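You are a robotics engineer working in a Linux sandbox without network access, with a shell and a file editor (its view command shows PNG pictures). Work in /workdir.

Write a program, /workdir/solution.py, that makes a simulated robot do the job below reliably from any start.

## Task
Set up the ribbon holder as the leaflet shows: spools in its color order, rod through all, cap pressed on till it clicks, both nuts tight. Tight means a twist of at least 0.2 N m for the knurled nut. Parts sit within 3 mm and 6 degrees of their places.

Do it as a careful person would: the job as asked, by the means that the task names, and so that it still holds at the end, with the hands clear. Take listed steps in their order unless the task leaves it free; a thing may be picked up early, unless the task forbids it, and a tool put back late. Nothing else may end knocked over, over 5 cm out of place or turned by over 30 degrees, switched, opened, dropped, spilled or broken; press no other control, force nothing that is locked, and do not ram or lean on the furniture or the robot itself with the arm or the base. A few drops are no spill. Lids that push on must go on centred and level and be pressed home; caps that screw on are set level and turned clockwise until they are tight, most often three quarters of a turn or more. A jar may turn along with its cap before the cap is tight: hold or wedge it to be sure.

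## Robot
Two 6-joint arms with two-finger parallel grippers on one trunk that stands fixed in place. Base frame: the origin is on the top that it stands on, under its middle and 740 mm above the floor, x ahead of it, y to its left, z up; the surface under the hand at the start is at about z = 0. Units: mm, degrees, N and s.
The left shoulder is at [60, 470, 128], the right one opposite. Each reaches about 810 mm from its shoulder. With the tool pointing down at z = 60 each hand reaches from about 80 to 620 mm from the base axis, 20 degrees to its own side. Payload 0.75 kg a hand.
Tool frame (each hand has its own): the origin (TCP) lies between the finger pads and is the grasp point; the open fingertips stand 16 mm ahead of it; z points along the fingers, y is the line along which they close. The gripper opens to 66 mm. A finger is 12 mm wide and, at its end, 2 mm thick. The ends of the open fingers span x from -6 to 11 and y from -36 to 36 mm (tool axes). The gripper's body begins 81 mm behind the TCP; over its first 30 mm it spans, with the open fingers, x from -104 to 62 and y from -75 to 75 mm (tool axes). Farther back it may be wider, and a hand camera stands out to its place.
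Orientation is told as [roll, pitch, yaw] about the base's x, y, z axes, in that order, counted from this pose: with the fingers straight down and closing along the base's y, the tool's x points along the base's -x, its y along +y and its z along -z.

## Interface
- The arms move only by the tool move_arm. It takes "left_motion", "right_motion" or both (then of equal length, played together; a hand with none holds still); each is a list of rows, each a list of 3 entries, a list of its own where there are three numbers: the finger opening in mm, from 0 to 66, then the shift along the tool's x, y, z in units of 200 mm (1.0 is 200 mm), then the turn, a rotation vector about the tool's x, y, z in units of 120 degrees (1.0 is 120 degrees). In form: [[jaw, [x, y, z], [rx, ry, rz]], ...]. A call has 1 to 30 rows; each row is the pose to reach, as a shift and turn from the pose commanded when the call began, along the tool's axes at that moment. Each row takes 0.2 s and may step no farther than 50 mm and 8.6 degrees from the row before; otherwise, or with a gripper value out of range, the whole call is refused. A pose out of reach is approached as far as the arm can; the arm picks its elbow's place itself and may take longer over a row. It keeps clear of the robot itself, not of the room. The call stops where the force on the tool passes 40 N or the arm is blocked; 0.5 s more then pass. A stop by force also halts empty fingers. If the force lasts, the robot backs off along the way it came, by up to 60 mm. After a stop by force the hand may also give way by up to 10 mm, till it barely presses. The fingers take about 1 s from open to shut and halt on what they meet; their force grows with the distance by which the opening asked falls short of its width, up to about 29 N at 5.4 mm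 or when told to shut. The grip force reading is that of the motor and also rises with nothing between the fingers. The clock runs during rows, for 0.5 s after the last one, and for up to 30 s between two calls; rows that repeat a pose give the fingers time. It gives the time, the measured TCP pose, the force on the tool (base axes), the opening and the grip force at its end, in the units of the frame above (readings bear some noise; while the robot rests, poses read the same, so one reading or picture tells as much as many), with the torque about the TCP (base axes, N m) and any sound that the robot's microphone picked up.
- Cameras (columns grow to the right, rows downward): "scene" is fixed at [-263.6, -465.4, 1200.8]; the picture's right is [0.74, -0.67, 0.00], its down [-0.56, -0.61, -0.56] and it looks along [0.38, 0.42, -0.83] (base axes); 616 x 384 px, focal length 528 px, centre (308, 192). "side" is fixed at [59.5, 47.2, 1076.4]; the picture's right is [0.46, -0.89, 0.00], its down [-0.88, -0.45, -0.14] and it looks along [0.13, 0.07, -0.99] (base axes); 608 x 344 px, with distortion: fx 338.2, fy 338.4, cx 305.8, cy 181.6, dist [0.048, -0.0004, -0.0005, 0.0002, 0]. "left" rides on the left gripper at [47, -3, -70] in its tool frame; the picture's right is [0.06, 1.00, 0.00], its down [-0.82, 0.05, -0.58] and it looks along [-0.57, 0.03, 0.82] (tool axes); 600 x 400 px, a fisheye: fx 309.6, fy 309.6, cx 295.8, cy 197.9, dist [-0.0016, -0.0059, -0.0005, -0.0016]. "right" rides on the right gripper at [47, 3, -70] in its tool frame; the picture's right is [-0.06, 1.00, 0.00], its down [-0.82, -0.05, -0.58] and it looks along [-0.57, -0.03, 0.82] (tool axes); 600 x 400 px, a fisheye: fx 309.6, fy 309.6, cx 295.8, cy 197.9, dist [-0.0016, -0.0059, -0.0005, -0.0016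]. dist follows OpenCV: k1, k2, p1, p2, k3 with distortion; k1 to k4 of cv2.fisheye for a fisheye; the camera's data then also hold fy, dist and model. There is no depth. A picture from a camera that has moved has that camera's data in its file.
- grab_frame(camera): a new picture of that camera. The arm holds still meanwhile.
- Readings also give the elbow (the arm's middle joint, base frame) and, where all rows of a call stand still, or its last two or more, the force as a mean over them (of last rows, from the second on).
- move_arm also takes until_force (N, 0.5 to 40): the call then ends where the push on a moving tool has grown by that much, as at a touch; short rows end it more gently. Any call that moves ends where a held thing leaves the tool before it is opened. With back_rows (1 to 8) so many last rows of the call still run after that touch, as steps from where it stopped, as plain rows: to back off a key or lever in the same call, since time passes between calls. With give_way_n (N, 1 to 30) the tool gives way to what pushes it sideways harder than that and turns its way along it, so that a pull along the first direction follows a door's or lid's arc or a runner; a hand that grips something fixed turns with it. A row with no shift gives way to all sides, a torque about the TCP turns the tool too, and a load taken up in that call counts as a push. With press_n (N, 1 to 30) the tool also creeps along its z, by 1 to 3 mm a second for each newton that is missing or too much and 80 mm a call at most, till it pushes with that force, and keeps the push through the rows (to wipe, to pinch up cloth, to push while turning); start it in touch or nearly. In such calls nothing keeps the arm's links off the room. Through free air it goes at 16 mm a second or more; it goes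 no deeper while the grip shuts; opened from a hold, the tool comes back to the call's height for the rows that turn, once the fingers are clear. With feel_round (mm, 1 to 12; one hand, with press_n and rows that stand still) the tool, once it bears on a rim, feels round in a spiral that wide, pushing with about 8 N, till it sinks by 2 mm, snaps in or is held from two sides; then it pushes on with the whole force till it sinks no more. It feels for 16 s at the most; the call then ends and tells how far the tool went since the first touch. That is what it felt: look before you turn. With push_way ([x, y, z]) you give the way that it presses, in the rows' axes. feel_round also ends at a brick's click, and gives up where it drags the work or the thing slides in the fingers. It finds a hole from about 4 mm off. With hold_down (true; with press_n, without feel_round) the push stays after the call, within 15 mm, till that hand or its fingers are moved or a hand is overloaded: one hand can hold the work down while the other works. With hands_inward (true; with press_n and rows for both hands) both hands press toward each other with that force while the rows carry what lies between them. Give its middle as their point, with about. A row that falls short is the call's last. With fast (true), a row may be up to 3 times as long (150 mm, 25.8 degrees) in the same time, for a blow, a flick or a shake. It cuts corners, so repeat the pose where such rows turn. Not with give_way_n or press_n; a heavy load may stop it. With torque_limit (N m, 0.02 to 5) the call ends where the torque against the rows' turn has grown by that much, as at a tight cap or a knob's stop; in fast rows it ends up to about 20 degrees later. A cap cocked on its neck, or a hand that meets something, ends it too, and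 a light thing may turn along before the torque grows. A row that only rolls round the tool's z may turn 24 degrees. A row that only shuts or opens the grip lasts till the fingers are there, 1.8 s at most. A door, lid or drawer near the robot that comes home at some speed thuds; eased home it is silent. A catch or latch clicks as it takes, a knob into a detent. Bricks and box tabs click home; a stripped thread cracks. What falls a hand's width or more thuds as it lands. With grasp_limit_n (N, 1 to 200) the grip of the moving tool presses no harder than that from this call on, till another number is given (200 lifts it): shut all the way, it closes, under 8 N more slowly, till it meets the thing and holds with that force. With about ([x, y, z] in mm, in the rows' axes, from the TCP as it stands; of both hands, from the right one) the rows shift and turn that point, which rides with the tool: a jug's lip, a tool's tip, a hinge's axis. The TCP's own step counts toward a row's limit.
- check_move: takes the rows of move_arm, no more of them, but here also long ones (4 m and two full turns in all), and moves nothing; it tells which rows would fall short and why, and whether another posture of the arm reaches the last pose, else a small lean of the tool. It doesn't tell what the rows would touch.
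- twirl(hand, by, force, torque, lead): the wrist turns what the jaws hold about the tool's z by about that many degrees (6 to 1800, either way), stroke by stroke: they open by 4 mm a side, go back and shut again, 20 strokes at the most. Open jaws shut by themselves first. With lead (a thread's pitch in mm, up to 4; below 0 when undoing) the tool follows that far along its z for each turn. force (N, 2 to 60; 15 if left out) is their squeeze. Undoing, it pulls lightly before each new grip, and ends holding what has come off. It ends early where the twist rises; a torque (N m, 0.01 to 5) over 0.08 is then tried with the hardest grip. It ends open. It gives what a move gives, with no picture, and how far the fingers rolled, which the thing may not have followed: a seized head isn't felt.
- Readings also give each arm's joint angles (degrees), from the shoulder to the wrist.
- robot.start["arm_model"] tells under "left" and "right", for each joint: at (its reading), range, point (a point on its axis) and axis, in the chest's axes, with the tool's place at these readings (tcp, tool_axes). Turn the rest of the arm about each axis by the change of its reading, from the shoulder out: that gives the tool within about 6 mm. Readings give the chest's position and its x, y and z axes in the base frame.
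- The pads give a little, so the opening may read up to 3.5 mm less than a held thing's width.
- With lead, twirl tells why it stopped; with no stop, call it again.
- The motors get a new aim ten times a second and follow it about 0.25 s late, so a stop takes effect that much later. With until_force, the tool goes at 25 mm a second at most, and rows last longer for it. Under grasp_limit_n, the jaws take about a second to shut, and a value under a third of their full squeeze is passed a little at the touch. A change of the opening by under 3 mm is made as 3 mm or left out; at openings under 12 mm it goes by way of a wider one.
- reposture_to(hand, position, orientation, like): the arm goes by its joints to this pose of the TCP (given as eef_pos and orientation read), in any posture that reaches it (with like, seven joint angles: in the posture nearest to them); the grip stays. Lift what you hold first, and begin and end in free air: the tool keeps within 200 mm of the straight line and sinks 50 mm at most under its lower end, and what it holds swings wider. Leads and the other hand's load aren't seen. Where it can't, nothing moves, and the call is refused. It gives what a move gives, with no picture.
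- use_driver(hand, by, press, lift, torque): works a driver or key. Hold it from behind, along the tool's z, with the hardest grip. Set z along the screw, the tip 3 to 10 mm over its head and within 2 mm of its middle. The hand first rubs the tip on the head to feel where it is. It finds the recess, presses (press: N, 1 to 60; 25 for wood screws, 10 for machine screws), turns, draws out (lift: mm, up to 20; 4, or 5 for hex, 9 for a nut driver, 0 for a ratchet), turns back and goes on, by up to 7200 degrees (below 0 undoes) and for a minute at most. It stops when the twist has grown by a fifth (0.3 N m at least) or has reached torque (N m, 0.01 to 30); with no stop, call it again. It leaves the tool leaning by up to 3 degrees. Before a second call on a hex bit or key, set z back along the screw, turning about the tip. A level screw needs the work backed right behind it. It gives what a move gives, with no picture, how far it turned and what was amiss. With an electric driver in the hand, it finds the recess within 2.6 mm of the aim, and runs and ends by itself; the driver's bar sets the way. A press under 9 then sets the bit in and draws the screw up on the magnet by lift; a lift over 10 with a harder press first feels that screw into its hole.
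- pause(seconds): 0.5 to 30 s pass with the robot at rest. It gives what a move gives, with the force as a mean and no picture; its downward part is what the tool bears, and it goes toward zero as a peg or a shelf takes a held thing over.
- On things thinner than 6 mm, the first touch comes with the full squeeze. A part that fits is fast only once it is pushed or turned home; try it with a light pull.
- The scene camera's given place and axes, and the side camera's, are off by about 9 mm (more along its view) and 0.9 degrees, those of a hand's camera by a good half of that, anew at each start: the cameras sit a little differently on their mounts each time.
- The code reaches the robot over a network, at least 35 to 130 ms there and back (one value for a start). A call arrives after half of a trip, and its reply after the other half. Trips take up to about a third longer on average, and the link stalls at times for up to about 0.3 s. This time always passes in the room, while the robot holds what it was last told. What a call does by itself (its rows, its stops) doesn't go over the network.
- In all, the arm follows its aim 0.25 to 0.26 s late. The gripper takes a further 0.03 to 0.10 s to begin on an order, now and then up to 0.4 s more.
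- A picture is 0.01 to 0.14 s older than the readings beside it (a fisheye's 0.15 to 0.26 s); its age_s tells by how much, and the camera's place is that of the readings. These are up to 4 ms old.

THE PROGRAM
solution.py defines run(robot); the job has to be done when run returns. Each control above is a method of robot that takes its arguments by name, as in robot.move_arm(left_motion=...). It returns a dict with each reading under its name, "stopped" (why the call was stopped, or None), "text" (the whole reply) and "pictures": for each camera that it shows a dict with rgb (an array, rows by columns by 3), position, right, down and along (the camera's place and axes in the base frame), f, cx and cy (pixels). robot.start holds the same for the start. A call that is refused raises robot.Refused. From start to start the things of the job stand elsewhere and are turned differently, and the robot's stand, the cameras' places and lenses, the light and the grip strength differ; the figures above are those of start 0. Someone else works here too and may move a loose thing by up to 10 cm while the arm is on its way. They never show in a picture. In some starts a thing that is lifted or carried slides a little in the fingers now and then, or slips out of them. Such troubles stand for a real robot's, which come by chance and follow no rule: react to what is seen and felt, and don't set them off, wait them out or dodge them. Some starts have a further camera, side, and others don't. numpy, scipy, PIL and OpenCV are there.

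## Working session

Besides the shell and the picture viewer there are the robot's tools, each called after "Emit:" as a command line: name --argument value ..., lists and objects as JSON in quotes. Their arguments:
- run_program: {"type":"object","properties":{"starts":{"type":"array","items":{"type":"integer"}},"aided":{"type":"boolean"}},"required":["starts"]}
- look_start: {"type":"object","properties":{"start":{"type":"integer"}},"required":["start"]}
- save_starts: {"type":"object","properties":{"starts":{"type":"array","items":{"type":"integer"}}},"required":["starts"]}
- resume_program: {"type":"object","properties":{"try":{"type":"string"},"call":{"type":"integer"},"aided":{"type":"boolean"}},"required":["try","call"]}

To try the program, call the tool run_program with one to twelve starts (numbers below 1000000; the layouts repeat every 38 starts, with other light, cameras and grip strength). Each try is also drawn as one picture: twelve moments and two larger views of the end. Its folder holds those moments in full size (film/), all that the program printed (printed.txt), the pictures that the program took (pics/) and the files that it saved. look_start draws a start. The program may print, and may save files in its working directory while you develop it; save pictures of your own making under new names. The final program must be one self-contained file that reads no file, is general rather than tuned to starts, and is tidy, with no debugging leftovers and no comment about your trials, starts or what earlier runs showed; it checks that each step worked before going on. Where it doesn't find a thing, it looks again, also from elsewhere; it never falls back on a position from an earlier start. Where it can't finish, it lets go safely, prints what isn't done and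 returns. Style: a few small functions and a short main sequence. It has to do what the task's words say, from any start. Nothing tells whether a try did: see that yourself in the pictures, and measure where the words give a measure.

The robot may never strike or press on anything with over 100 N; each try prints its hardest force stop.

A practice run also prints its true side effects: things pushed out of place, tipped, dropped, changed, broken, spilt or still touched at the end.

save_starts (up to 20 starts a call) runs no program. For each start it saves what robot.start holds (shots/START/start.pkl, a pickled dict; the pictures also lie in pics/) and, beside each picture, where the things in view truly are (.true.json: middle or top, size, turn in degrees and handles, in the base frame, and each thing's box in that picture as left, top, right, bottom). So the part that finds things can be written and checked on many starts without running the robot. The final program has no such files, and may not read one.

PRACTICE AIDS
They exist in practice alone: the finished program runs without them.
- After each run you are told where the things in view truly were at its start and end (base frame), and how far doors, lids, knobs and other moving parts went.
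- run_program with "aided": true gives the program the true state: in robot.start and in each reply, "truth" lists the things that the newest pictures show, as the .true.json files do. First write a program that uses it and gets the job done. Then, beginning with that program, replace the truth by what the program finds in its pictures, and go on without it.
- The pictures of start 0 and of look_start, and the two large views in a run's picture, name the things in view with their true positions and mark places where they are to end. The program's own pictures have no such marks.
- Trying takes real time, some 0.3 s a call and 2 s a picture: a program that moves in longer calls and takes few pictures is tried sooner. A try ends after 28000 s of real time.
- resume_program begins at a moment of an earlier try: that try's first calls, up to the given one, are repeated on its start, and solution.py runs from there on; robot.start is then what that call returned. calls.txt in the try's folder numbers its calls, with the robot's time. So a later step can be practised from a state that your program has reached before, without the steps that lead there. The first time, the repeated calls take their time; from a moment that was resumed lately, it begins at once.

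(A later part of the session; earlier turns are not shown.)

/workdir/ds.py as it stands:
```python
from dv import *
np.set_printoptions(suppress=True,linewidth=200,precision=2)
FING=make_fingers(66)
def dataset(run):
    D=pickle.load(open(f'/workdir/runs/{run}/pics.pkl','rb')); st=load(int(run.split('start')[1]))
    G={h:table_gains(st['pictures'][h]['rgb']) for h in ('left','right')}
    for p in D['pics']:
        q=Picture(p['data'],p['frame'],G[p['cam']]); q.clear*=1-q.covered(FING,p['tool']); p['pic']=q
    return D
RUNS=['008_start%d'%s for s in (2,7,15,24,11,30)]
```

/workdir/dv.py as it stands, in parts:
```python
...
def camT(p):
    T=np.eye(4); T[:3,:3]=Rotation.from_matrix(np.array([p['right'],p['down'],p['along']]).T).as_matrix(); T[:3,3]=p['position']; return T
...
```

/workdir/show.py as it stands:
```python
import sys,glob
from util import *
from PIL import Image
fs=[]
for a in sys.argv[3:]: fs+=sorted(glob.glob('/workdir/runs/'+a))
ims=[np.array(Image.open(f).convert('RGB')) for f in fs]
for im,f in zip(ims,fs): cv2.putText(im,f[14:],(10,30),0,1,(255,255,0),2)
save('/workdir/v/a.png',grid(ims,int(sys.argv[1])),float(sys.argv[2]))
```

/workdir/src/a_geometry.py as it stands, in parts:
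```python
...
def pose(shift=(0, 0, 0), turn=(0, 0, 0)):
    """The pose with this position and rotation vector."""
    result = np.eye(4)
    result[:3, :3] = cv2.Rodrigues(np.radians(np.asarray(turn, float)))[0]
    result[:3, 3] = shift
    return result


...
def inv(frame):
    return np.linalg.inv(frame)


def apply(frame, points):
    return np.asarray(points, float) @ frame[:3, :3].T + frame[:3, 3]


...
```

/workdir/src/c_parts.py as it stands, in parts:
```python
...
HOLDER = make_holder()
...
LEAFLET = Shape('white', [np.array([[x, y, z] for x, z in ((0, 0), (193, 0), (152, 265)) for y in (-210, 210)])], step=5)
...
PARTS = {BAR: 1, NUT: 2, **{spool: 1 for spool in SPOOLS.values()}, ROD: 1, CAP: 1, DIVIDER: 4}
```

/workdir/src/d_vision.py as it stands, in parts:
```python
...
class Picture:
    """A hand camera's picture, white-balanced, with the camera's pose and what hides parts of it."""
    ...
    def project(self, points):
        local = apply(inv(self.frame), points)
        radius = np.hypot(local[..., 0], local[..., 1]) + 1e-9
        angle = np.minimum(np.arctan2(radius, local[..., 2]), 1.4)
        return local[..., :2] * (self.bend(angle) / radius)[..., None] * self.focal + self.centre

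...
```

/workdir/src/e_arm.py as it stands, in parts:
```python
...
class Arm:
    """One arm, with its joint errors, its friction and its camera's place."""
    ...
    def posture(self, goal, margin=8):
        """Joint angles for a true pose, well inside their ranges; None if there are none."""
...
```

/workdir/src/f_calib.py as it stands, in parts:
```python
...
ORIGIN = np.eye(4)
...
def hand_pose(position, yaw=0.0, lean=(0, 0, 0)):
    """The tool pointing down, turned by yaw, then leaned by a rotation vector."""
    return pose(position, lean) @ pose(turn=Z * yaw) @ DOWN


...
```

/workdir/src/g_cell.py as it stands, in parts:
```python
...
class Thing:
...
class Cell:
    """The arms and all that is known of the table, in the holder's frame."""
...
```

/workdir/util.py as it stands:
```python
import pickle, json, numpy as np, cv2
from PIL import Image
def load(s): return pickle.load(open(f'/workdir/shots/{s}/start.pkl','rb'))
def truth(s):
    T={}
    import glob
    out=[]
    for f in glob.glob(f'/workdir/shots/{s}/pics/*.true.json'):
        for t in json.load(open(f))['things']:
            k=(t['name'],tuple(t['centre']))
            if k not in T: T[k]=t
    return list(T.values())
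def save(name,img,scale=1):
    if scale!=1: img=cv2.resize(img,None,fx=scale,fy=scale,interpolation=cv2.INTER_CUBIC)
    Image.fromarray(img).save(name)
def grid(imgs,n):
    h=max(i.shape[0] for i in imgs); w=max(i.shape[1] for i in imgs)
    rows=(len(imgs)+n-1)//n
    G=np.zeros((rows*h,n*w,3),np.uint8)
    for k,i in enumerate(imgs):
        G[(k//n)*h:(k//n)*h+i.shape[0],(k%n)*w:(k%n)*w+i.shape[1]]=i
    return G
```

```bash
cd /workdir && grep -A45 "'step': 3" runs/030_start5/notes.txt | cut -c1-150; python show.py 3 0.4 '030_start7/k0291_seen.jpg' '030_start7/k0359_seen.jpg' '030_start5/k02[0-1]*.jpg' 
```

```text
 185 CHECKPOINT {'order': ['red', 'orange', 'yellow', 'green', 'blue'], 'step': 3} real 294 clock 277.6
 186 approach divider left cost 5 [-180.5  210.6   46.9   21.   178.8    0. ]
 190   seen 0.6 [-2.1  1.8 -0. ] [ 0.  -0.  -1.2]
 192   run up 2 [ 0.  -0.5 -0.1]
 194   closed 3.2 [-0.3 -0.1  0.4  0.1 -0.1 -0.2] [-0.7 -0.7  0. ] 33.0
 199   sight 0.73 11 [ 0.2  0.3 -0.7  0.   1.   0.4]
 199   holder 0.86 265 [-0.3  0.4 -0.1  0.  -0.  -0. ]
 200   run up 1 [-0.1  0.4  1.9]
 201   going 8 [ 2.9 -0.9 12.9 -0.2 -0.9 -0.1] [ 3.6  2.1 10.4]
 204   sight 0.53 10 [ 0.1  0.1 -0.2  0.   1.6  0.6]
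 204   holder 0.85 187 [-0.3  0.3  0.2 -0.1 -0.1  0. ]
 205   run up 1 [ 0.1 -0.2  0.1]
 206   going 8 [ 1.7 -0.8 11.5 -0.4 -0.5  0. ] [ 2.3  0.3 10.4]
 209   sight 0.37 10 [ 0.2  0.  -0.1  0.   1.3  0.5]
 209   holder 0.84 192 [-0.4  0.2  0.3 -0.  -0.1 -0. ]
 210   run up 1 [ 0.7 -0.5 -0.6]
 211   going 8 [ 0.3 -0.1 11.8 -0.1 -0.2 -0.1] [0.6 0.4 8.5]
 214   sight 0.58 11 [ 0.4 -0.1  0.3  0.   0.7  0.3]
 214   holder 0.86 193 [-0.5  0.4  0.2  0.  -0.2  0. ]
 215   run up 1 [ 0.3  0.  -0.5]
 216   going 8 [ 1.2 -0.6 12.  -0.2 -0.4  0. ] [0.9 2.2 9.4]
 219   sight 0.78 14 [ 2.   0.1  0.1 -0.1  0.5  0.5]
 219   holder 0.83 190 [-0.5  0.3  0.5  0.  -0.1  0. ]
 220   run up 1 [-0.5  0.1 -0.8]
 221   going 8 [-0.9  0.2  9.6 -0.2  0.   0.1] [ 0.2 -0.1  9.4]
 222   going -1 [ 1.5 -0.2  5.3 -0.4 -0.5 -0. ] [-1.1  1.3 18.8]
 225   sight 1.0 25 [ 1.6  0.2 -0.3 -1.   7.9  0.2]
 225   holder 0.88 202 [-0.5  0.2  0.4  0.1 -0.1  0. ]
 226   run up 1 [-0.6 -0.2  0.9]
 227   going 8 [ 0.   0.5 10.1 -0.  -0.3 -0.4] [-0.2  0.   6.4]
 228   going -1 [ 2.9 -0.1  5.1 -0.2 -0.7 -0.7] [-1.2  1.  18.9]
 231   sight 0.96 24 [-2.1 -0.1 -0.3 -1.   7.7 -0.2]
 231   holder 0.88 193 [-0.6  0.3  0.5  0.1 -0.1  0.1]
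 232   run up 1 [-0.3  0.2  0.9]
 233   going 8 [ 0.5 -0.8 10.9 -0.1 -0.2 -0.2] [-0.4  0.4  7.6]
 234   going -1 [ 3.6 -1.2  6.  -0.5 -0.9 -0.5] [-1.8 -0.3 18.4]
 237   sight 1.0 23 [-2.1 -0.  -0.8 -0.5  6.5  0.1]
 237   holder 0.86 171 [-0.5  0.2  0.5 -0.  -0.1  0.1]
 238   run up 1 [0.8 0.6 1.4]
 239   going 8 [ 0.2 -1.6 18.9 -0.4 -0.7 -0.1] [-10.3   6.   22.2]
 242   sight 1.0 22 [-0.4 -0.1  0.3 -0.2  0.1 -0.3]
 242   holder 0.85 174 [-0.6  0.3  0.5 -0.1 -0.1  0.1]
 244   run up 2 [ 0.3 -0.6  0.5]
 245   going 8 [ 0.9  0.3 11.1  0.1 -0.3 -0.3] [-0.3  1.5  7.4]
 246   going -1 [ 3.1 -0.3  6.9 -0.  -0.9 -0.6] [-2.   2.1 20.3]
 249   sight 1.0 21 [-1.7  0.1 -1.2  0.2  4.2  0.2]
```

View /workdir/v/a.png

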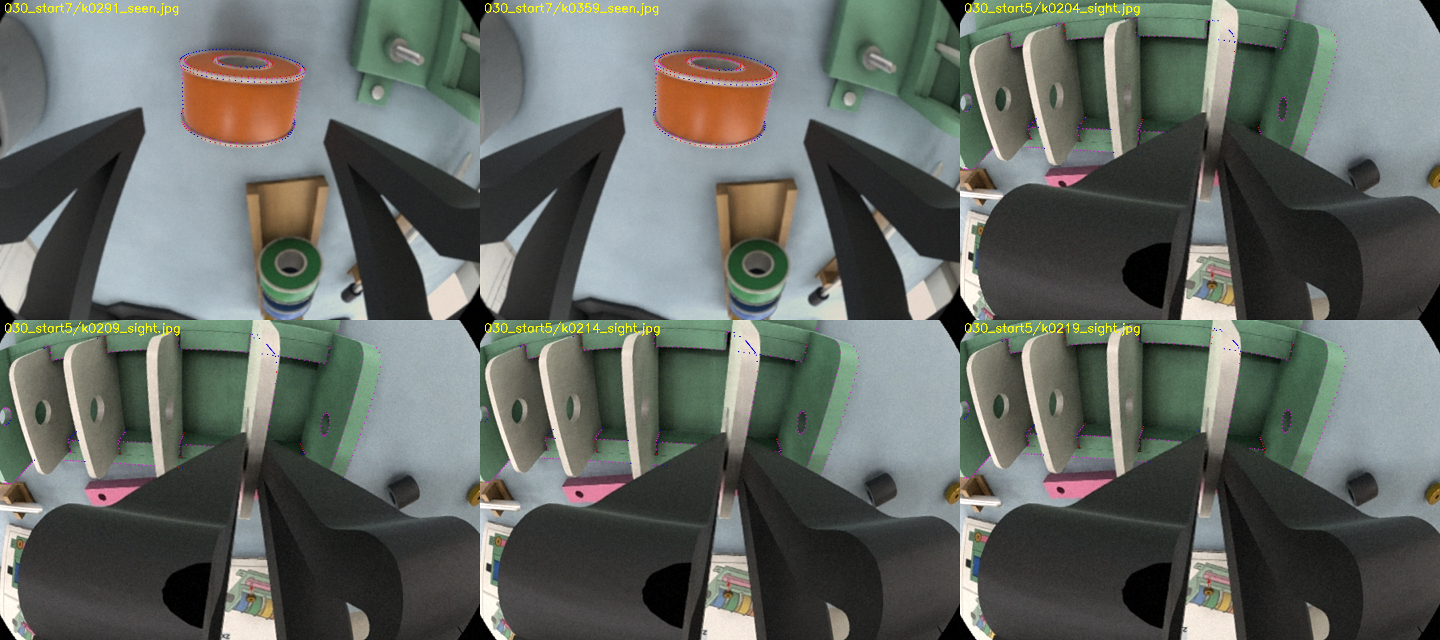

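```bash
cd /workdir && grep -E " find " runs/030_start4/notes.txt | grep -E "divider|cap" | cut -c1-220;  grep -E " find " runs/030_start2/notes.txt | grep -E "cap" | cut -c1-220; sed -n '/^ 437 TROUBLE/,/^ 452/p' runs/030_start4/notes.txt | cut -c1-330 | head -20; sed -n '436,452p' runs/030_start4/calls.txt; grep -h "TEXT.*blocked" runs/030_start7/notes.txt | cut -c1-300; ls runs/030_start7/film; ls runs/030_start7/pics | wc -l; sed -n '359,366p' runs/030_start7/calls.txt
```

```text
 113 find cap [(0.78, [-94, 165, 10, -37])]
 113 find divider [(0.63, [-203, 161, 32, 159]), (0.37, [-239, 65, 35, 159]), (0.36, [-215, 129, 33, 159]), (0.28, [-313, -141, 32, 66])]
 305 find cap [(0.79, [-95, 165, 11, -37])]
 305 find divider [(0.62, [-203, 161, 32, 159]), (0.37, [-240, 65, 34, 159]), (0.35, [-215, 129, 33, 159]), (0.27, [-314, -143, 32, 65])]
 496 find cap [(0.75, [-95, 165, 10, -38])]
 496 find divider [(0.35, [-204, 162, 33, 159]), (0.26, [-239, 77, 32, 160]), (0.26, [-316, -69, 32, 115]), (0.22, [-314, -142, 32, 68])]
 688 find cap [(0.96, [-95, 165, 10, -38])]
 688 find divider [(0.59, [-227, 98, 32, 159]), (0.54, [-203, 161, 32, 159]), (0.53, [-215, 129, 32, 159]), (0.49, [-317, -148, 32, 59])]
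 884 find cap [(0.8, [-95, 166, 10, -37])]
 884 find divider [(0.62, [-203, 161, 32, 159]), (0.38, [-240, 66, 34, 159]), (0.37, [-215, 129, 33, 159]), (0.25, [-227, 97, 34, 159])]
 113 find cap [(0.55, [-328, -140, 10, -10])]
 749 find cap [(0.53, [101, 150, 9, 2])]
 437 TROUBLE no hand can get at the divider
 441   TEXT move_arm the left upper arm leant on something, up to 17 N
 442   TEXT pause the left upper arm leant on something, up to 19 N
 445   TEXT move_arm the left upper arm leant on something, up to 47 N
 445   TEXT move_arm hardest press of base, trunk or arm so far: 47 N
 445   TEXT move_arm stopped in row 5 (left hand): the arm was blocked (upper arm on something outside); the commanded pose is now the measured one
 445 STOPPED left stopped in row 5 (left hand): the arm was blocked (upper arm on something outside); the commanded pose is now the measured one
 445 MISS [-246.7  115.   238.7] [ -63.2  165.9  -22.5   14.3   -9.9 -106.7]
 445 LOOKOUT the left arm was held up on its way
 446   TEXT reposture_to the left upper arm leant on something, up to 28 N
 446   TEXT reposture_to hardest press of base, trunk or arm so far: 47 N
 448   TEXT move_arm the left upper arm leant on something, up to 35 N
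 448   TEXT move_arm hardest press of base, trunk or arm so far: 47 N
 448   TEXT move_arm stopped in row 7 (left hand): the arm was blocked (upper arm on something outside); the commanded pose is now the measured one
 448 STOPPED left stopped in row 7 (left hand): the arm was blocked (upper arm on something outside); the commanded pose is now the measured one
 448 MISS [-151.4  143.9  239.3] [ 18.7 118.8  -4.2   0.4   0.3 -92.3]
 448 LOOKOUT the left arm was held up on its way
 449   TEXT reposture_to hardest press of base, trunk or arm so far: 47 N
 451   TEXT move_arm hardest press of base, trunk or arm so far: 47 N
 452   TEXT pause hardest press of base, trunk or arm so far: 47 N
436 373.6 s check_move
437 373.9 s check_move
438 375.2 s move_arm
439 376.4 s move_arm
440 376.7 s check_move
441 382.4 s move_arm
442 383.6 s pause
443 383.7 s grab_frame
444 384.0 s check_move
445 385.5 s move_arm
446 386.4 s reposture_to
447 386.6 s check_move
448 388.6 s move_arm
449 389.4 s reposture_to
450 389.7 s check_move
451 394.3 s move_arm
452 395.5 s pause
 363   TEXT move_arm stopped in row 29 (left hand): the arm was blocked; the commanded pose is now the measured one
 566   TEXT move_arm stopped in row 27 (left hand): the arm was blocked (upper arm on something outside); the commanded pose is now the measured one
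00_0s.png
01_41s.png
02_83s.png
03_123s.png
04_184s.png
05_254s.png
06_318s.png
07_443s.png
08_608s.png
09_767s.png
10_898s.png
11_1013s.png
326
359 517.3 s grab_frame
360 519.0 s move_arm
361 520.2 s move_arm
362 520.5 s check_move
363 526.8 s move_arm
364 527.5 s reposture_to
365 527.7 s check_move
366 532.1 s move_arm
```

View /workdir/runs/030_start7/film.png

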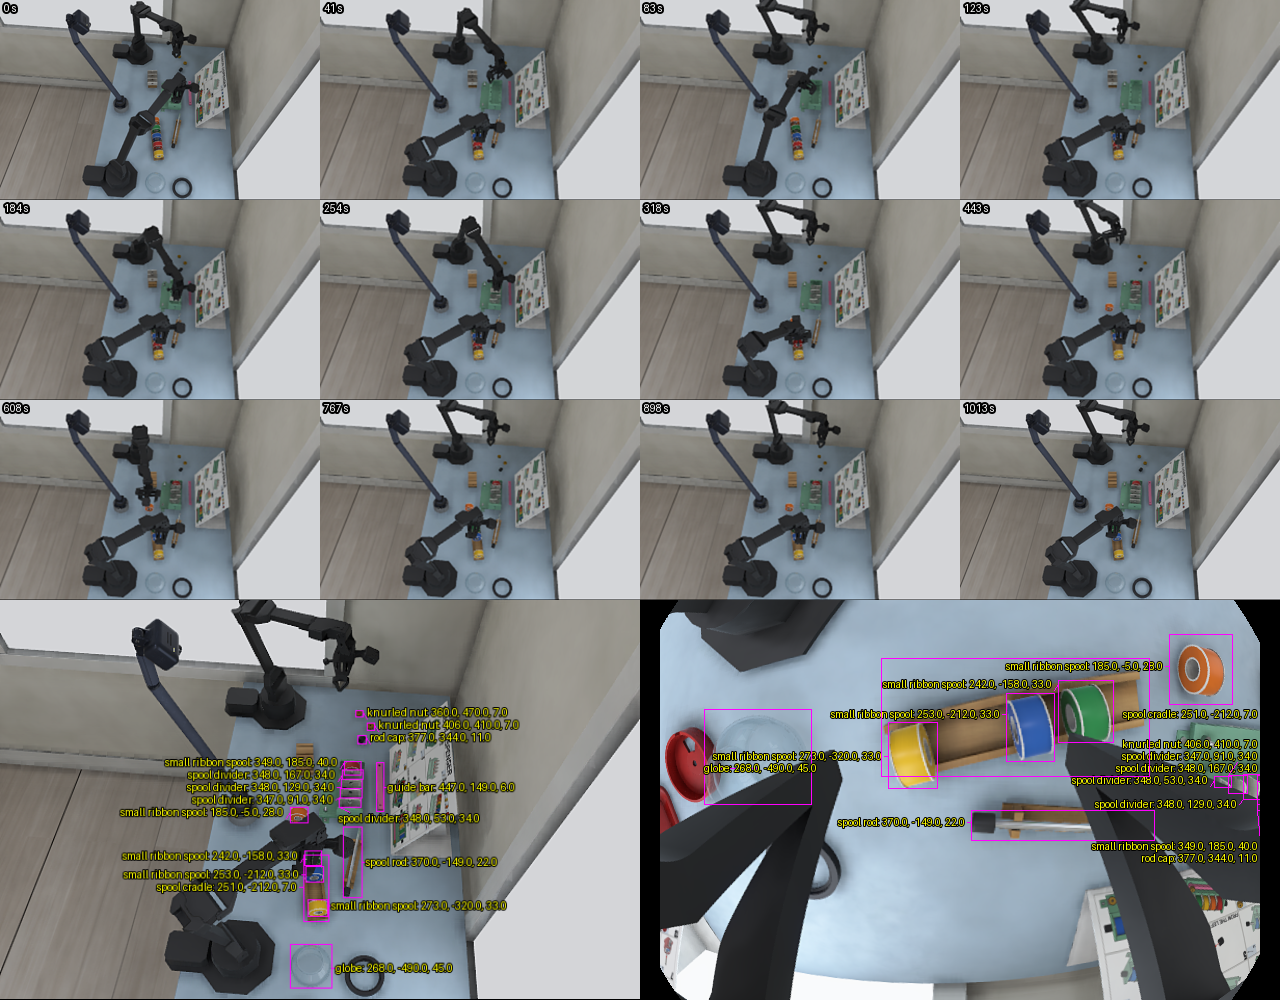

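```bash
cd /workdir && grep -l "leant" runs/*/notes.txt; grep -h "leant" runs/030*/notes.txt | sed 's/[0-9]\+/N/g' | sort | uniq -c; cat > t47.py <<'E'
from dv import *
def loadck(f):
    D=pickle.load(open(f,'rb')); K={k.name:k for k in PARTS}
    cell=Cell.__new__(Cell); cell.views=[]; cell.drawn=True; cell.leaflet=D['leaflet']
    cell.fixed=[(HOLDER,ORIGIN),(LEAFLET,cell.leaflet)]+[(K[n].rests[0][1],f) for n,f in D['sup']]
    def th(name,frame,sup):
        t=Thing(K[name],frame); t.support=None if sup is None else next((b for b in cell.fixed if b[1] is sup),None); return t
    cell.loose=[th(*t) for t in D['loose']]; cell.seated=[th(*t) for t in D['seated']]
    arms=[]
    for d in D['arms']:
        a=Arm.__new__(Arm); a.__dict__.update(d); a.accepts=lambda r:True; arms.append(a)
    cell.arms=cell.left,cell.right=tuple(arms); cell.left.other,cell.right.other=cell.right,cell.left
    return cell
def elbow(arm,angles):
    frame=arm.base@arm.chest
    for axis,point,change in list(zip(arm.axes,arm.points,angles-arm.rest))[:2]:
        turn=pose(turn=axis*change); turn[:3,3]=point-turn[:3,:3]@point; frame=frame@turn
    return apply(frame,arm.points[2])
if __name__=='__main__':
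  cell=loadck('runs/030_start4/ck0113.pkl'); L=cell.left
  print(L.shoulder,L.points)
  for x,y,z,yaw in ((170,400,240,110),(195,360,240,110),(163,394,240,90),(215,310,240,110),(130,190,240,0),(235,410,240,0),(210,450,240,0),(145,317,47,-60),(145,317,92,-60),(145,317,120,-60),(145,317,160,-60),(60,295,47,-90),(60,295,120,-90),(60,295,210,-90),(85,280,92,-90),(35,241,17,-90),(35,241,120,-90)):
    T=hand_pose(apply(L.base,(x,y,z)),yaw); a=L.posture(T,0); print(x,y,z,round(np.hypot(x-60,y-470)),a,None if a is None else (elbow(L,a),elbow(L,a)-L.shoulder))
E
python t47.py; ls runs/030_start4/pics | sed -n '140,150p'
```

```text
runs/030_start4/notes.txt
runs/030_start7/notes.txt
      6  N   TEXT move_arm the left upper arm leant on something, up to N N
      1  N   TEXT pause the left upper arm leant on something, up to N N
      2  N   TEXT reposture_to the left upper arm leant on something, up to N N
[-288.58  356.24  128.01] [[ 60.  470.  -48. ]
 [ 60.  470.    0. ]
 [ 85.  450.9 304.3]
 [240.2 332.6 348.2]
 [317.8 273.5 370.2]
 [316.8 274.2 265.5]]
170 400 240 130 [ 31.73 -43.72 123.42   0.47 100.31 142.43] (array([-428.64,  442.71,  385.88]), array([-140.06,   86.47,  257.87]))
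195 360 240 174 [ 38.61 -35.12 119.01   0.46  96.07 149.28] (array([-385.9 ,  432.98,  407.71]), array([-97.32,  76.74, 279.69]))
163 394 240 128 [ 35.65 -44.22 123.64   0.48 100.57 126.36] (array([-424.07,  453.33,  384.53]), array([-135.49,   97.09,  256.52]))
215 310 240 223 [ 45.47 -25.77 112.8    0.45  92.87 156.12] (array([-343.27,  409.81,  424.2 ]), array([-54.69,  53.57, 296.19]))
130 190 240 289 [ 75.67 -13.5  102.36   0.39  90.88  76.3 ] (array([-292.95,  366.18,  433.74]), array([ -4.37,   9.94, 305.73]))
235 410 240 185 [ 18.46 -32.89 117.66   0.43  95.42  19.12] (array([-396.65,  391.49,  412.03]), array([-108.07,   35.25,  284.02]))
210 450 240 151 [  7.09 -39.43 121.37   0.39  98.33   7.77] (array([-433.16,  374.1 ,  397.02]), array([-144.58,   17.86,  269.01]))
145 317 47 175 [ 60.41 -23.52 150.45   0.51  52.95   0.73] (array([-321.56,  411.44,  427.1 ]), array([-32.98,  55.2 , 299.09]))
145 317 92 175 [ 60.41 -29.8  144.7    0.45  64.97   0.84] (array([-337.14,  439.77,  418.28]), array([-48.56,  83.53, 290.26]))
145 317 120 175 [ 60.41 -32.37 140.56   0.43  71.68   0.9 ] (array([-343.36,  451.09,  413.65]), array([-54.78,  94.85, 285.64]))
145 317 160 175 [ 60.41 -34.58 134.02   0.41  80.44   0.97] (array([-348.63,  460.7 ,  409.21]), array([-60.05, 104.46, 281.2 ]))
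60 295 47 175 [ 89.6  -23.7  150.58   0.34  52.82   0.02] (array([-289.74,  420.52,  427.1 ]), array([ -1.16,  64.28, 299.09]))
60 295 120 175 [ 89.6  -32.55 140.67   0.28  71.58   0.14] (array([-289.46,  465.77,  413.65]), array([ -0.88, 109.53, 285.64]))
60 295 210 175 [ 89.6  -35.57 125.01   0.27  90.26   0.23] (array([-289.36,  480.69,  407.48]), array([ -0.78, 124.45, 279.46]))
85 280 92 192 [ 82.1  -26.14 142.23   0.34  63.64  -7.43] (array([-299.95,  432.56,  424.04]), array([-11.37,  76.32, 296.03]))
35 241 17 230 [ 95.97  -7.2  143.4    0.34  43.47   6.34] (array([-292.56,  333.07,  433.03]), array([ -3.98, -23.17, 305.02]))
35 241 120 230 [ 95.97 -20.62 132.16   0.25  68.13   6.5 ] (array([-284.29,  404.02,  430.15]), array([  4.28,  47.78, 302.14]))
1290_right.png
1297_left.json
1297_left.png
1309_right.json
1309_right.png
1314_left.json
1314_left.png
131_right.json
131_right.png
1335_left.json
1335_left.png
```

```bash
cd /workdir && cat > t48.py <<'E'
import json,glob,numpy as np,collections
names=collections.Counter()
for s in range(38):
    T={}
    for f in glob.glob(f'shots/{s}/pics/*.true.json'):
        for t in json.load(open(f))['things']: T[t['name']]=t['centre']
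    names.update(T.keys())
    h=[v for k,v in T.items() if 'holder' in k or 'frame' in k or 'dispenser' in k]
    print(s,h[:1],T.get('globe'),T.get('leaflet'))
print(names)
E
python t48.py; cat t35.py | head -40
```

```text
0 [] None None
1 [] [268.0, -490.0, 45.0] None
2 [] None [593.0, 44.0, 133.0]
3 [] [268.0, -490.0, 45.0] None
4 [] None [598.0, -25.0, 133.0]
5 [] None None
6 [] None None
7 [] None None
8 [] [268.0, -490.0, 45.0] None
9 [] None None
10 [] None None
11 [] None None
12 [] None None
13 [] [268.0, -490.0, 45.0] None
14 [] None None
15 [] None [582.0, -61.0, 133.0]
16 [] None [583.0, 33.0, 133.0]
17 [] None None
18 [] None None
19 [] None None
20 [] [268.0, -440.0, 45.0] None
21 [] [268.0, -490.0, 45.0] None
22 [] None None
23 [] None None
24 [] None [608.0, 88.0, 133.0]
25 [] None None
26 [] None None
27 [] [268.0, -490.0, 45.0] None
28 [] None None
29 [] None None
30 [] None None
31 [] None None
32 [] None None
33 [] None None
34 [] None None
35 [] None None
36 [] None None
37 [] [268.0, -490.0, 45.0] None
Counter({'spool divider': 38, 'small ribbon spool': 38, 'spool rod': 38, 'guide bar': 38, 'rod cap': 38, 'knurled nut': 38, 'spool cradle': 24, 'rod rest': 18, 'divider block': 11, 'globe collar': 9, 'globe': 8, 'leaflet': 5, 'pocket wheel': 1})
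from dv import *
p,F=kept('runs/016_start0/k0374_seen.pkl')
print(p.hsv[230,296:322:2].T, p.hsv[230,280], p.hsv[100,200])
for deep in (0.0,0.03,0.045,0.06):
    COLOURS['steel']=(0,360,-1,deep,-1,9); p.masks={}; ROD.shape.colour='dark white steel'
    r=fit(ROD.shape,[p],F[0],(3,3,1,.3,.3,4)); print(deep,r.share,r.count,contrast(ROD.shape,[p],r.frame))
from ds import *
for run in RUNS:
    D=dataset(run); ps=[p['pic'] for p in D['pics'] if p['tag']=='survey']
    def ground(p):
        x,y,_=apply(inv(D['base']['left']),p)
        return TABLE if (-20<x<660 and -450<y<680) else None
    import time
    txt=''
    for deep in (-1,0.045):
        COLOURS['steel']=(0,360,-1,deep,-1,9)
        for p in ps: p.masks={}
        txt+=' rod '+str(np.round(sorted([s for s,f in sightings(ROD,ROD.rests[0][0],ps,ground)])[::-1][:4],2))
    t0=time.time()
    for c in SPOOLS: txt+=' '+c+str(np.round(sorted([s for s,f in sightings(SPOOLS[c],SPOOLS[c].rests[0][0],ps,ground)])[::-1][:3],2))
    print(run,txt,round(time.time()-t0))
```

```bash
cd /workdir && cat > t49.py <<'E'
from dv import *
rows=[]
def rect(p,xs,ys):
    G=np.stack(np.meshgrid(xs,ys,indexing='ij'),-1); P=np.dstack([G,np.zeros(G.shape[:2])])
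    T=camT(p); L=apply(inv(T),P)
    if 'dist' in p and len(p['dist'])==4: px=Picture(p,T,np.ones(3)/255).project(P)
    else: px=L[...,:2]/L[...,2:]*p['f']+[p['cx'],p['cy']]
    return cv2.remap(p['rgb'],np.float32(px),None,cv2.INTER_LINEAR)
xs=np.arange(700,-100,-4.);ys=np.arange(800,-100,-4.)
ims=[]
for s in range(38):
    r=pickle.load(open(f'shots/{s}/start.pkl','rb')); p=r['pictures']['scene']
    im=rect(p,xs,ys); hsv=cv2.cvtColor(im,cv2.COLOR_RGB2HSV)
    for y in (600,):  cv2.line(im,(int((800-y)/4),0),(int((800-y)/4),200),(255,0,0))
    for y in (110,):  cv2.line(im,(int((800-y)/4),0),(int((800-y)/4),200),(255,255,0))
    cv2.putText(im,str(s),(5,20),0,.7,(255,0,0),2); ims.append(im)
save('v/a.png',grid(ims,8),.85)
E
python t49.py
```

```text
(no output)
```

View /workdir/v/a.png

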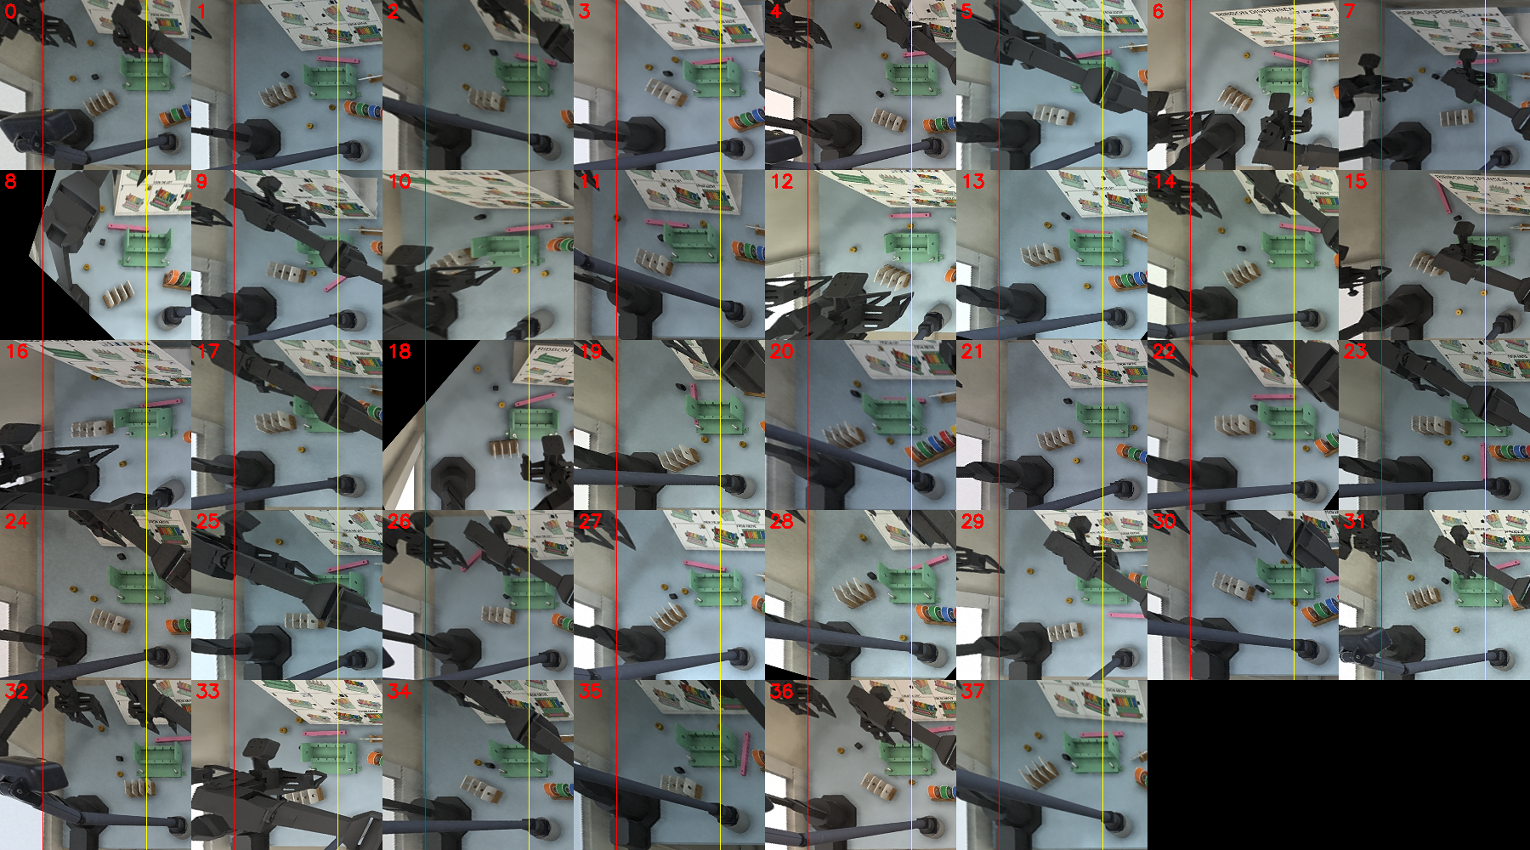

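```bash
cd /workdir && ls && wc -l src/*.py && cat mk.sh exp6.py rec.py sm.sh
```

```text
ds.py
dv.py
e.py
exp10.py
exp6.py
exp7.py
exp8.py
exp9.py
mk.sh
o1.py
old
pics
rec.py
runs
shots
show.py
sm.sh
solution.py
src
start0
t33.py
t34.py
t35.py
t36.py
t37.py
t38.py
t39.py
t40.py
t41.py
t42.py
t43.py
t44.py
t45.py
t46.py
t47.py
t48.py
t49.py
util.py
v
   59 src/a_geometry.py
  104 src/b_shapes.py
  118 src/c_parts.py
  284 src/d_vision.py
  250 src/e_arm.py
   89 src/f_calib.py
  225 src/g_cell.py
  203 src/h_handle.py
  203 src/i_steps.py
   52 src/j_main.py
 1587 total
#!/bin/bash
cd /workdir; cat src/*.py rec.py $1 > solution.py
if [ -n "$2" ]; then echo "_BLOB='$(base64 -w0 $2)'" >> solution.py; fi
python -c "import solution"
_MOVES=[]
def run(robot):
    robot=Recorder(robot)
    try:
        if _BLOB: cell,extra=restore(robot); order=extra['order']; first=extra['step']
        else:
            cell=Cell(robot); order=get_ready(cell); first=0; checkpoint(cell,order=order,step=0)
        for i,step in list(enumerate(steps(order)))[first:]:
            install(cell,*step); checkpoint(cell,order=order,step=i+1)
        for arm in cell.arms: cell.follow(arm,cell.station(arm,*PARK[arm.side]))
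        print('DONE')
    except Exception as e: log(traceback.format_exc()); print('FAILED',repr(e))
import pickle, time, traceback, base64
class Recorder:
    def __init__(s,robot): s._r=robot; s.start=robot.start; s.Refused=robot.Refused; s.t={}; s.n=0; s.last=robot.start; s.truth={}; _REC.append(s)
    def __getattr__(s,name):
        f=getattr(s._r,name)
        def call(**kw):
            try: r=f(**kw)
            finally: s.n+=1
            if 'clock' in r: s.last=r
            if r.get('truth'): s.truth=r['truth']
            t=r.get('text','')
            for line in t.split('\n'):
                if name!='check_move' and line.strip() and not line.startswith(('clock','left_','right_','chest','left joints allow','stops so far','right joints allow')) and name!='grab_frame': log('  TEXT',name,line[:300])
            if name=='check_move' and 'every row is in reach' not in t: log('  CHECK',t[t.find('(row'):][:120].replace('\n',' '))
            return r
        return call
_LOG=[None]; _REC=[]; _KEPT=[0]; _T0=time.time()
def log(*a):
    if _LOG[0] is None: _LOG[0]=open('notes.txt','w',buffering=1); np.set_printoptions(suppress=True,linewidth=220,precision=1)
    print('%4d'%(_REC[0].n if _REC else 0),*[round(float(x),2) if isinstance(x,(float,np.floating)) else x for x in a],file=_LOG[0])
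def keep(tag,pic,items,s=2):
    im=cv2.resize(np.clip(pic.rgb*170,0,255).astype(np.uint8),None,fx=s,fy=s,interpolation=cv2.INTER_CUBIC)
    for sh,T in items:
        P,f,n,w=match_edges(pic,sh,T,2)
        px=pic.project(apply(T,P)) if len(P) else []
        for a,b,ww in zip(px,f,w):
            ok=ww>.3 and np.linalg.norm(a-b)<1
            cv2.circle(im,tuple(np.round(((a+.5)*s-.5)*16).astype(int).tolist()),16,(255,0,255) if ok else (255,0,0) if ww>.3 else (0,0,255),-1,cv2.LINE_AA,4)
    _KEPT[0]+=1; name='k%04d_%s'%(_REC[0].n,tag+('%d'%_KEPT[0] if tag=='survey' else ''))
    cv2.imwrite(name+'.jpg',im[...,::-1])
    pickle.dump(dict(data=pic.data,frame=pic.frame,gain=np.median(pic.rgb[::9,::9].reshape(-1,3)/(pic.data['rgb'][::9,::9].reshape(-1,3)+1e-3),0),clear=np.packbits(pic.clear>.5),hiding=[f for _,f in pic.hiding],frames=[T for _,T in items],truth=_REC[0].truth),open(name+'.pkl','wb'))
_KINDS={k.name:k for k in (*SPOOLS.values(),DIVIDER,ROD,CAP,BAR,NUT)}
def checkpoint(cell,**extra):
    things=cell.loose+cell.seated
    th=lambda t:(t.kind.name,t.frame,t.support and t.support[1])
    arms=[{**{k:v for k,v in a.__dict__.items() if k not in('robot','reply','thing','other')},'thing':None if a.thing is None else things.index(a.thing)} for a in cell.arms]
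    sup=[(k.name,f) for sh,f in cell.fixed for k in _KINDS.values() if k.rests[0][1] is sh]
    pickle.dump(dict(n=_REC[0].n,arms=arms,loose=[th(t) for t in cell.loose],seated=[th(t) for t in cell.seated],leaflet=cell.leaflet,sup=sup,extra=extra),open('ck%04d.pkl'%_REC[0].n,'wb'))
    log('CHECKPOINT',extra,'real',round(time.time()-_T0),'clock',_REC[0].last['clock'])
def restore(robot):
    D=pickle.loads(base64.b64decode(_BLOB)); robot.n=D['n']
    cell=Cell.__new__(Cell); cell.views=[]; cell.drawn=D['extra'].get('step',0)>0
    def th(name,frame,sup):
        t=Thing(_KINDS[name],frame); t.support=None if sup is None else next((b for b in cell.fixed if b[1] is sup),None); return t
    cell.leaflet=D['leaflet']; cell.fixed=[(HOLDER,ORIGIN),(LEAFLET,cell.leaflet)]+[(_KINDS[n].rests[0][1],f) for n,f in D['sup']]
    cell.loose=[th(*t) for t in D['loose']]; cell.seated=[th(*t) for t in D['seated']]
    arms=[]
    for d in D['arms']:
        a=Arm.__new__(Arm); a.width=0; a.snapped=False; a.lost=False; a.trims=np.zeros((2,6)); a.__dict__.update(d); a.robot=robot; a.thing=None if d['thing'] is None else (cell.loose+cell.seated)[d['thing']]; a.reply=robot.start; arms.append(a)
    cell.arms=cell.left,cell.right=tuple(arms)
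    cell.left.other,cell.right.other=cell.right,cell.left
    return cell,D['extra']
_BLOB=None
_MOVES=[]
_play=Arm.play
def _logged(s,commands,**o):
    a=s.angles.copy(); c0=s.command.copy(); _play(s,commands,**o)
    _MOVES.append(dict(n=_REC[0].n,side=s.side,a=a,c0=c0,c=np.array(commands),b=s.angles.copy(),f=s.force,t=s.torque,trims=s.trims.copy(),held=s.thing and s.thing.kind.name,tool=s.tool,stop=s.reply['stopped']))
Arm.play=_logged
def dump(): pickle.dump(_MOVES,open('moves.pkl','wb'))
#!/bin/bash
for d in runs/$1_start*; do echo "== $d $(tail -1 $d/printed.txt | cut -c1-100) $(grep CHECKPOINT $d/notes.txt | tail -1 | sed 's/.*step/step/')"; grep -E "TROUBLE|DROP|STOPPED|NOT SEATED|MISS|LOOKOUT|REFUSED|thud|crack|laid|  short" $d/notes.txt | cut -c1-${2:-150} | head -${3:-14}; done
```

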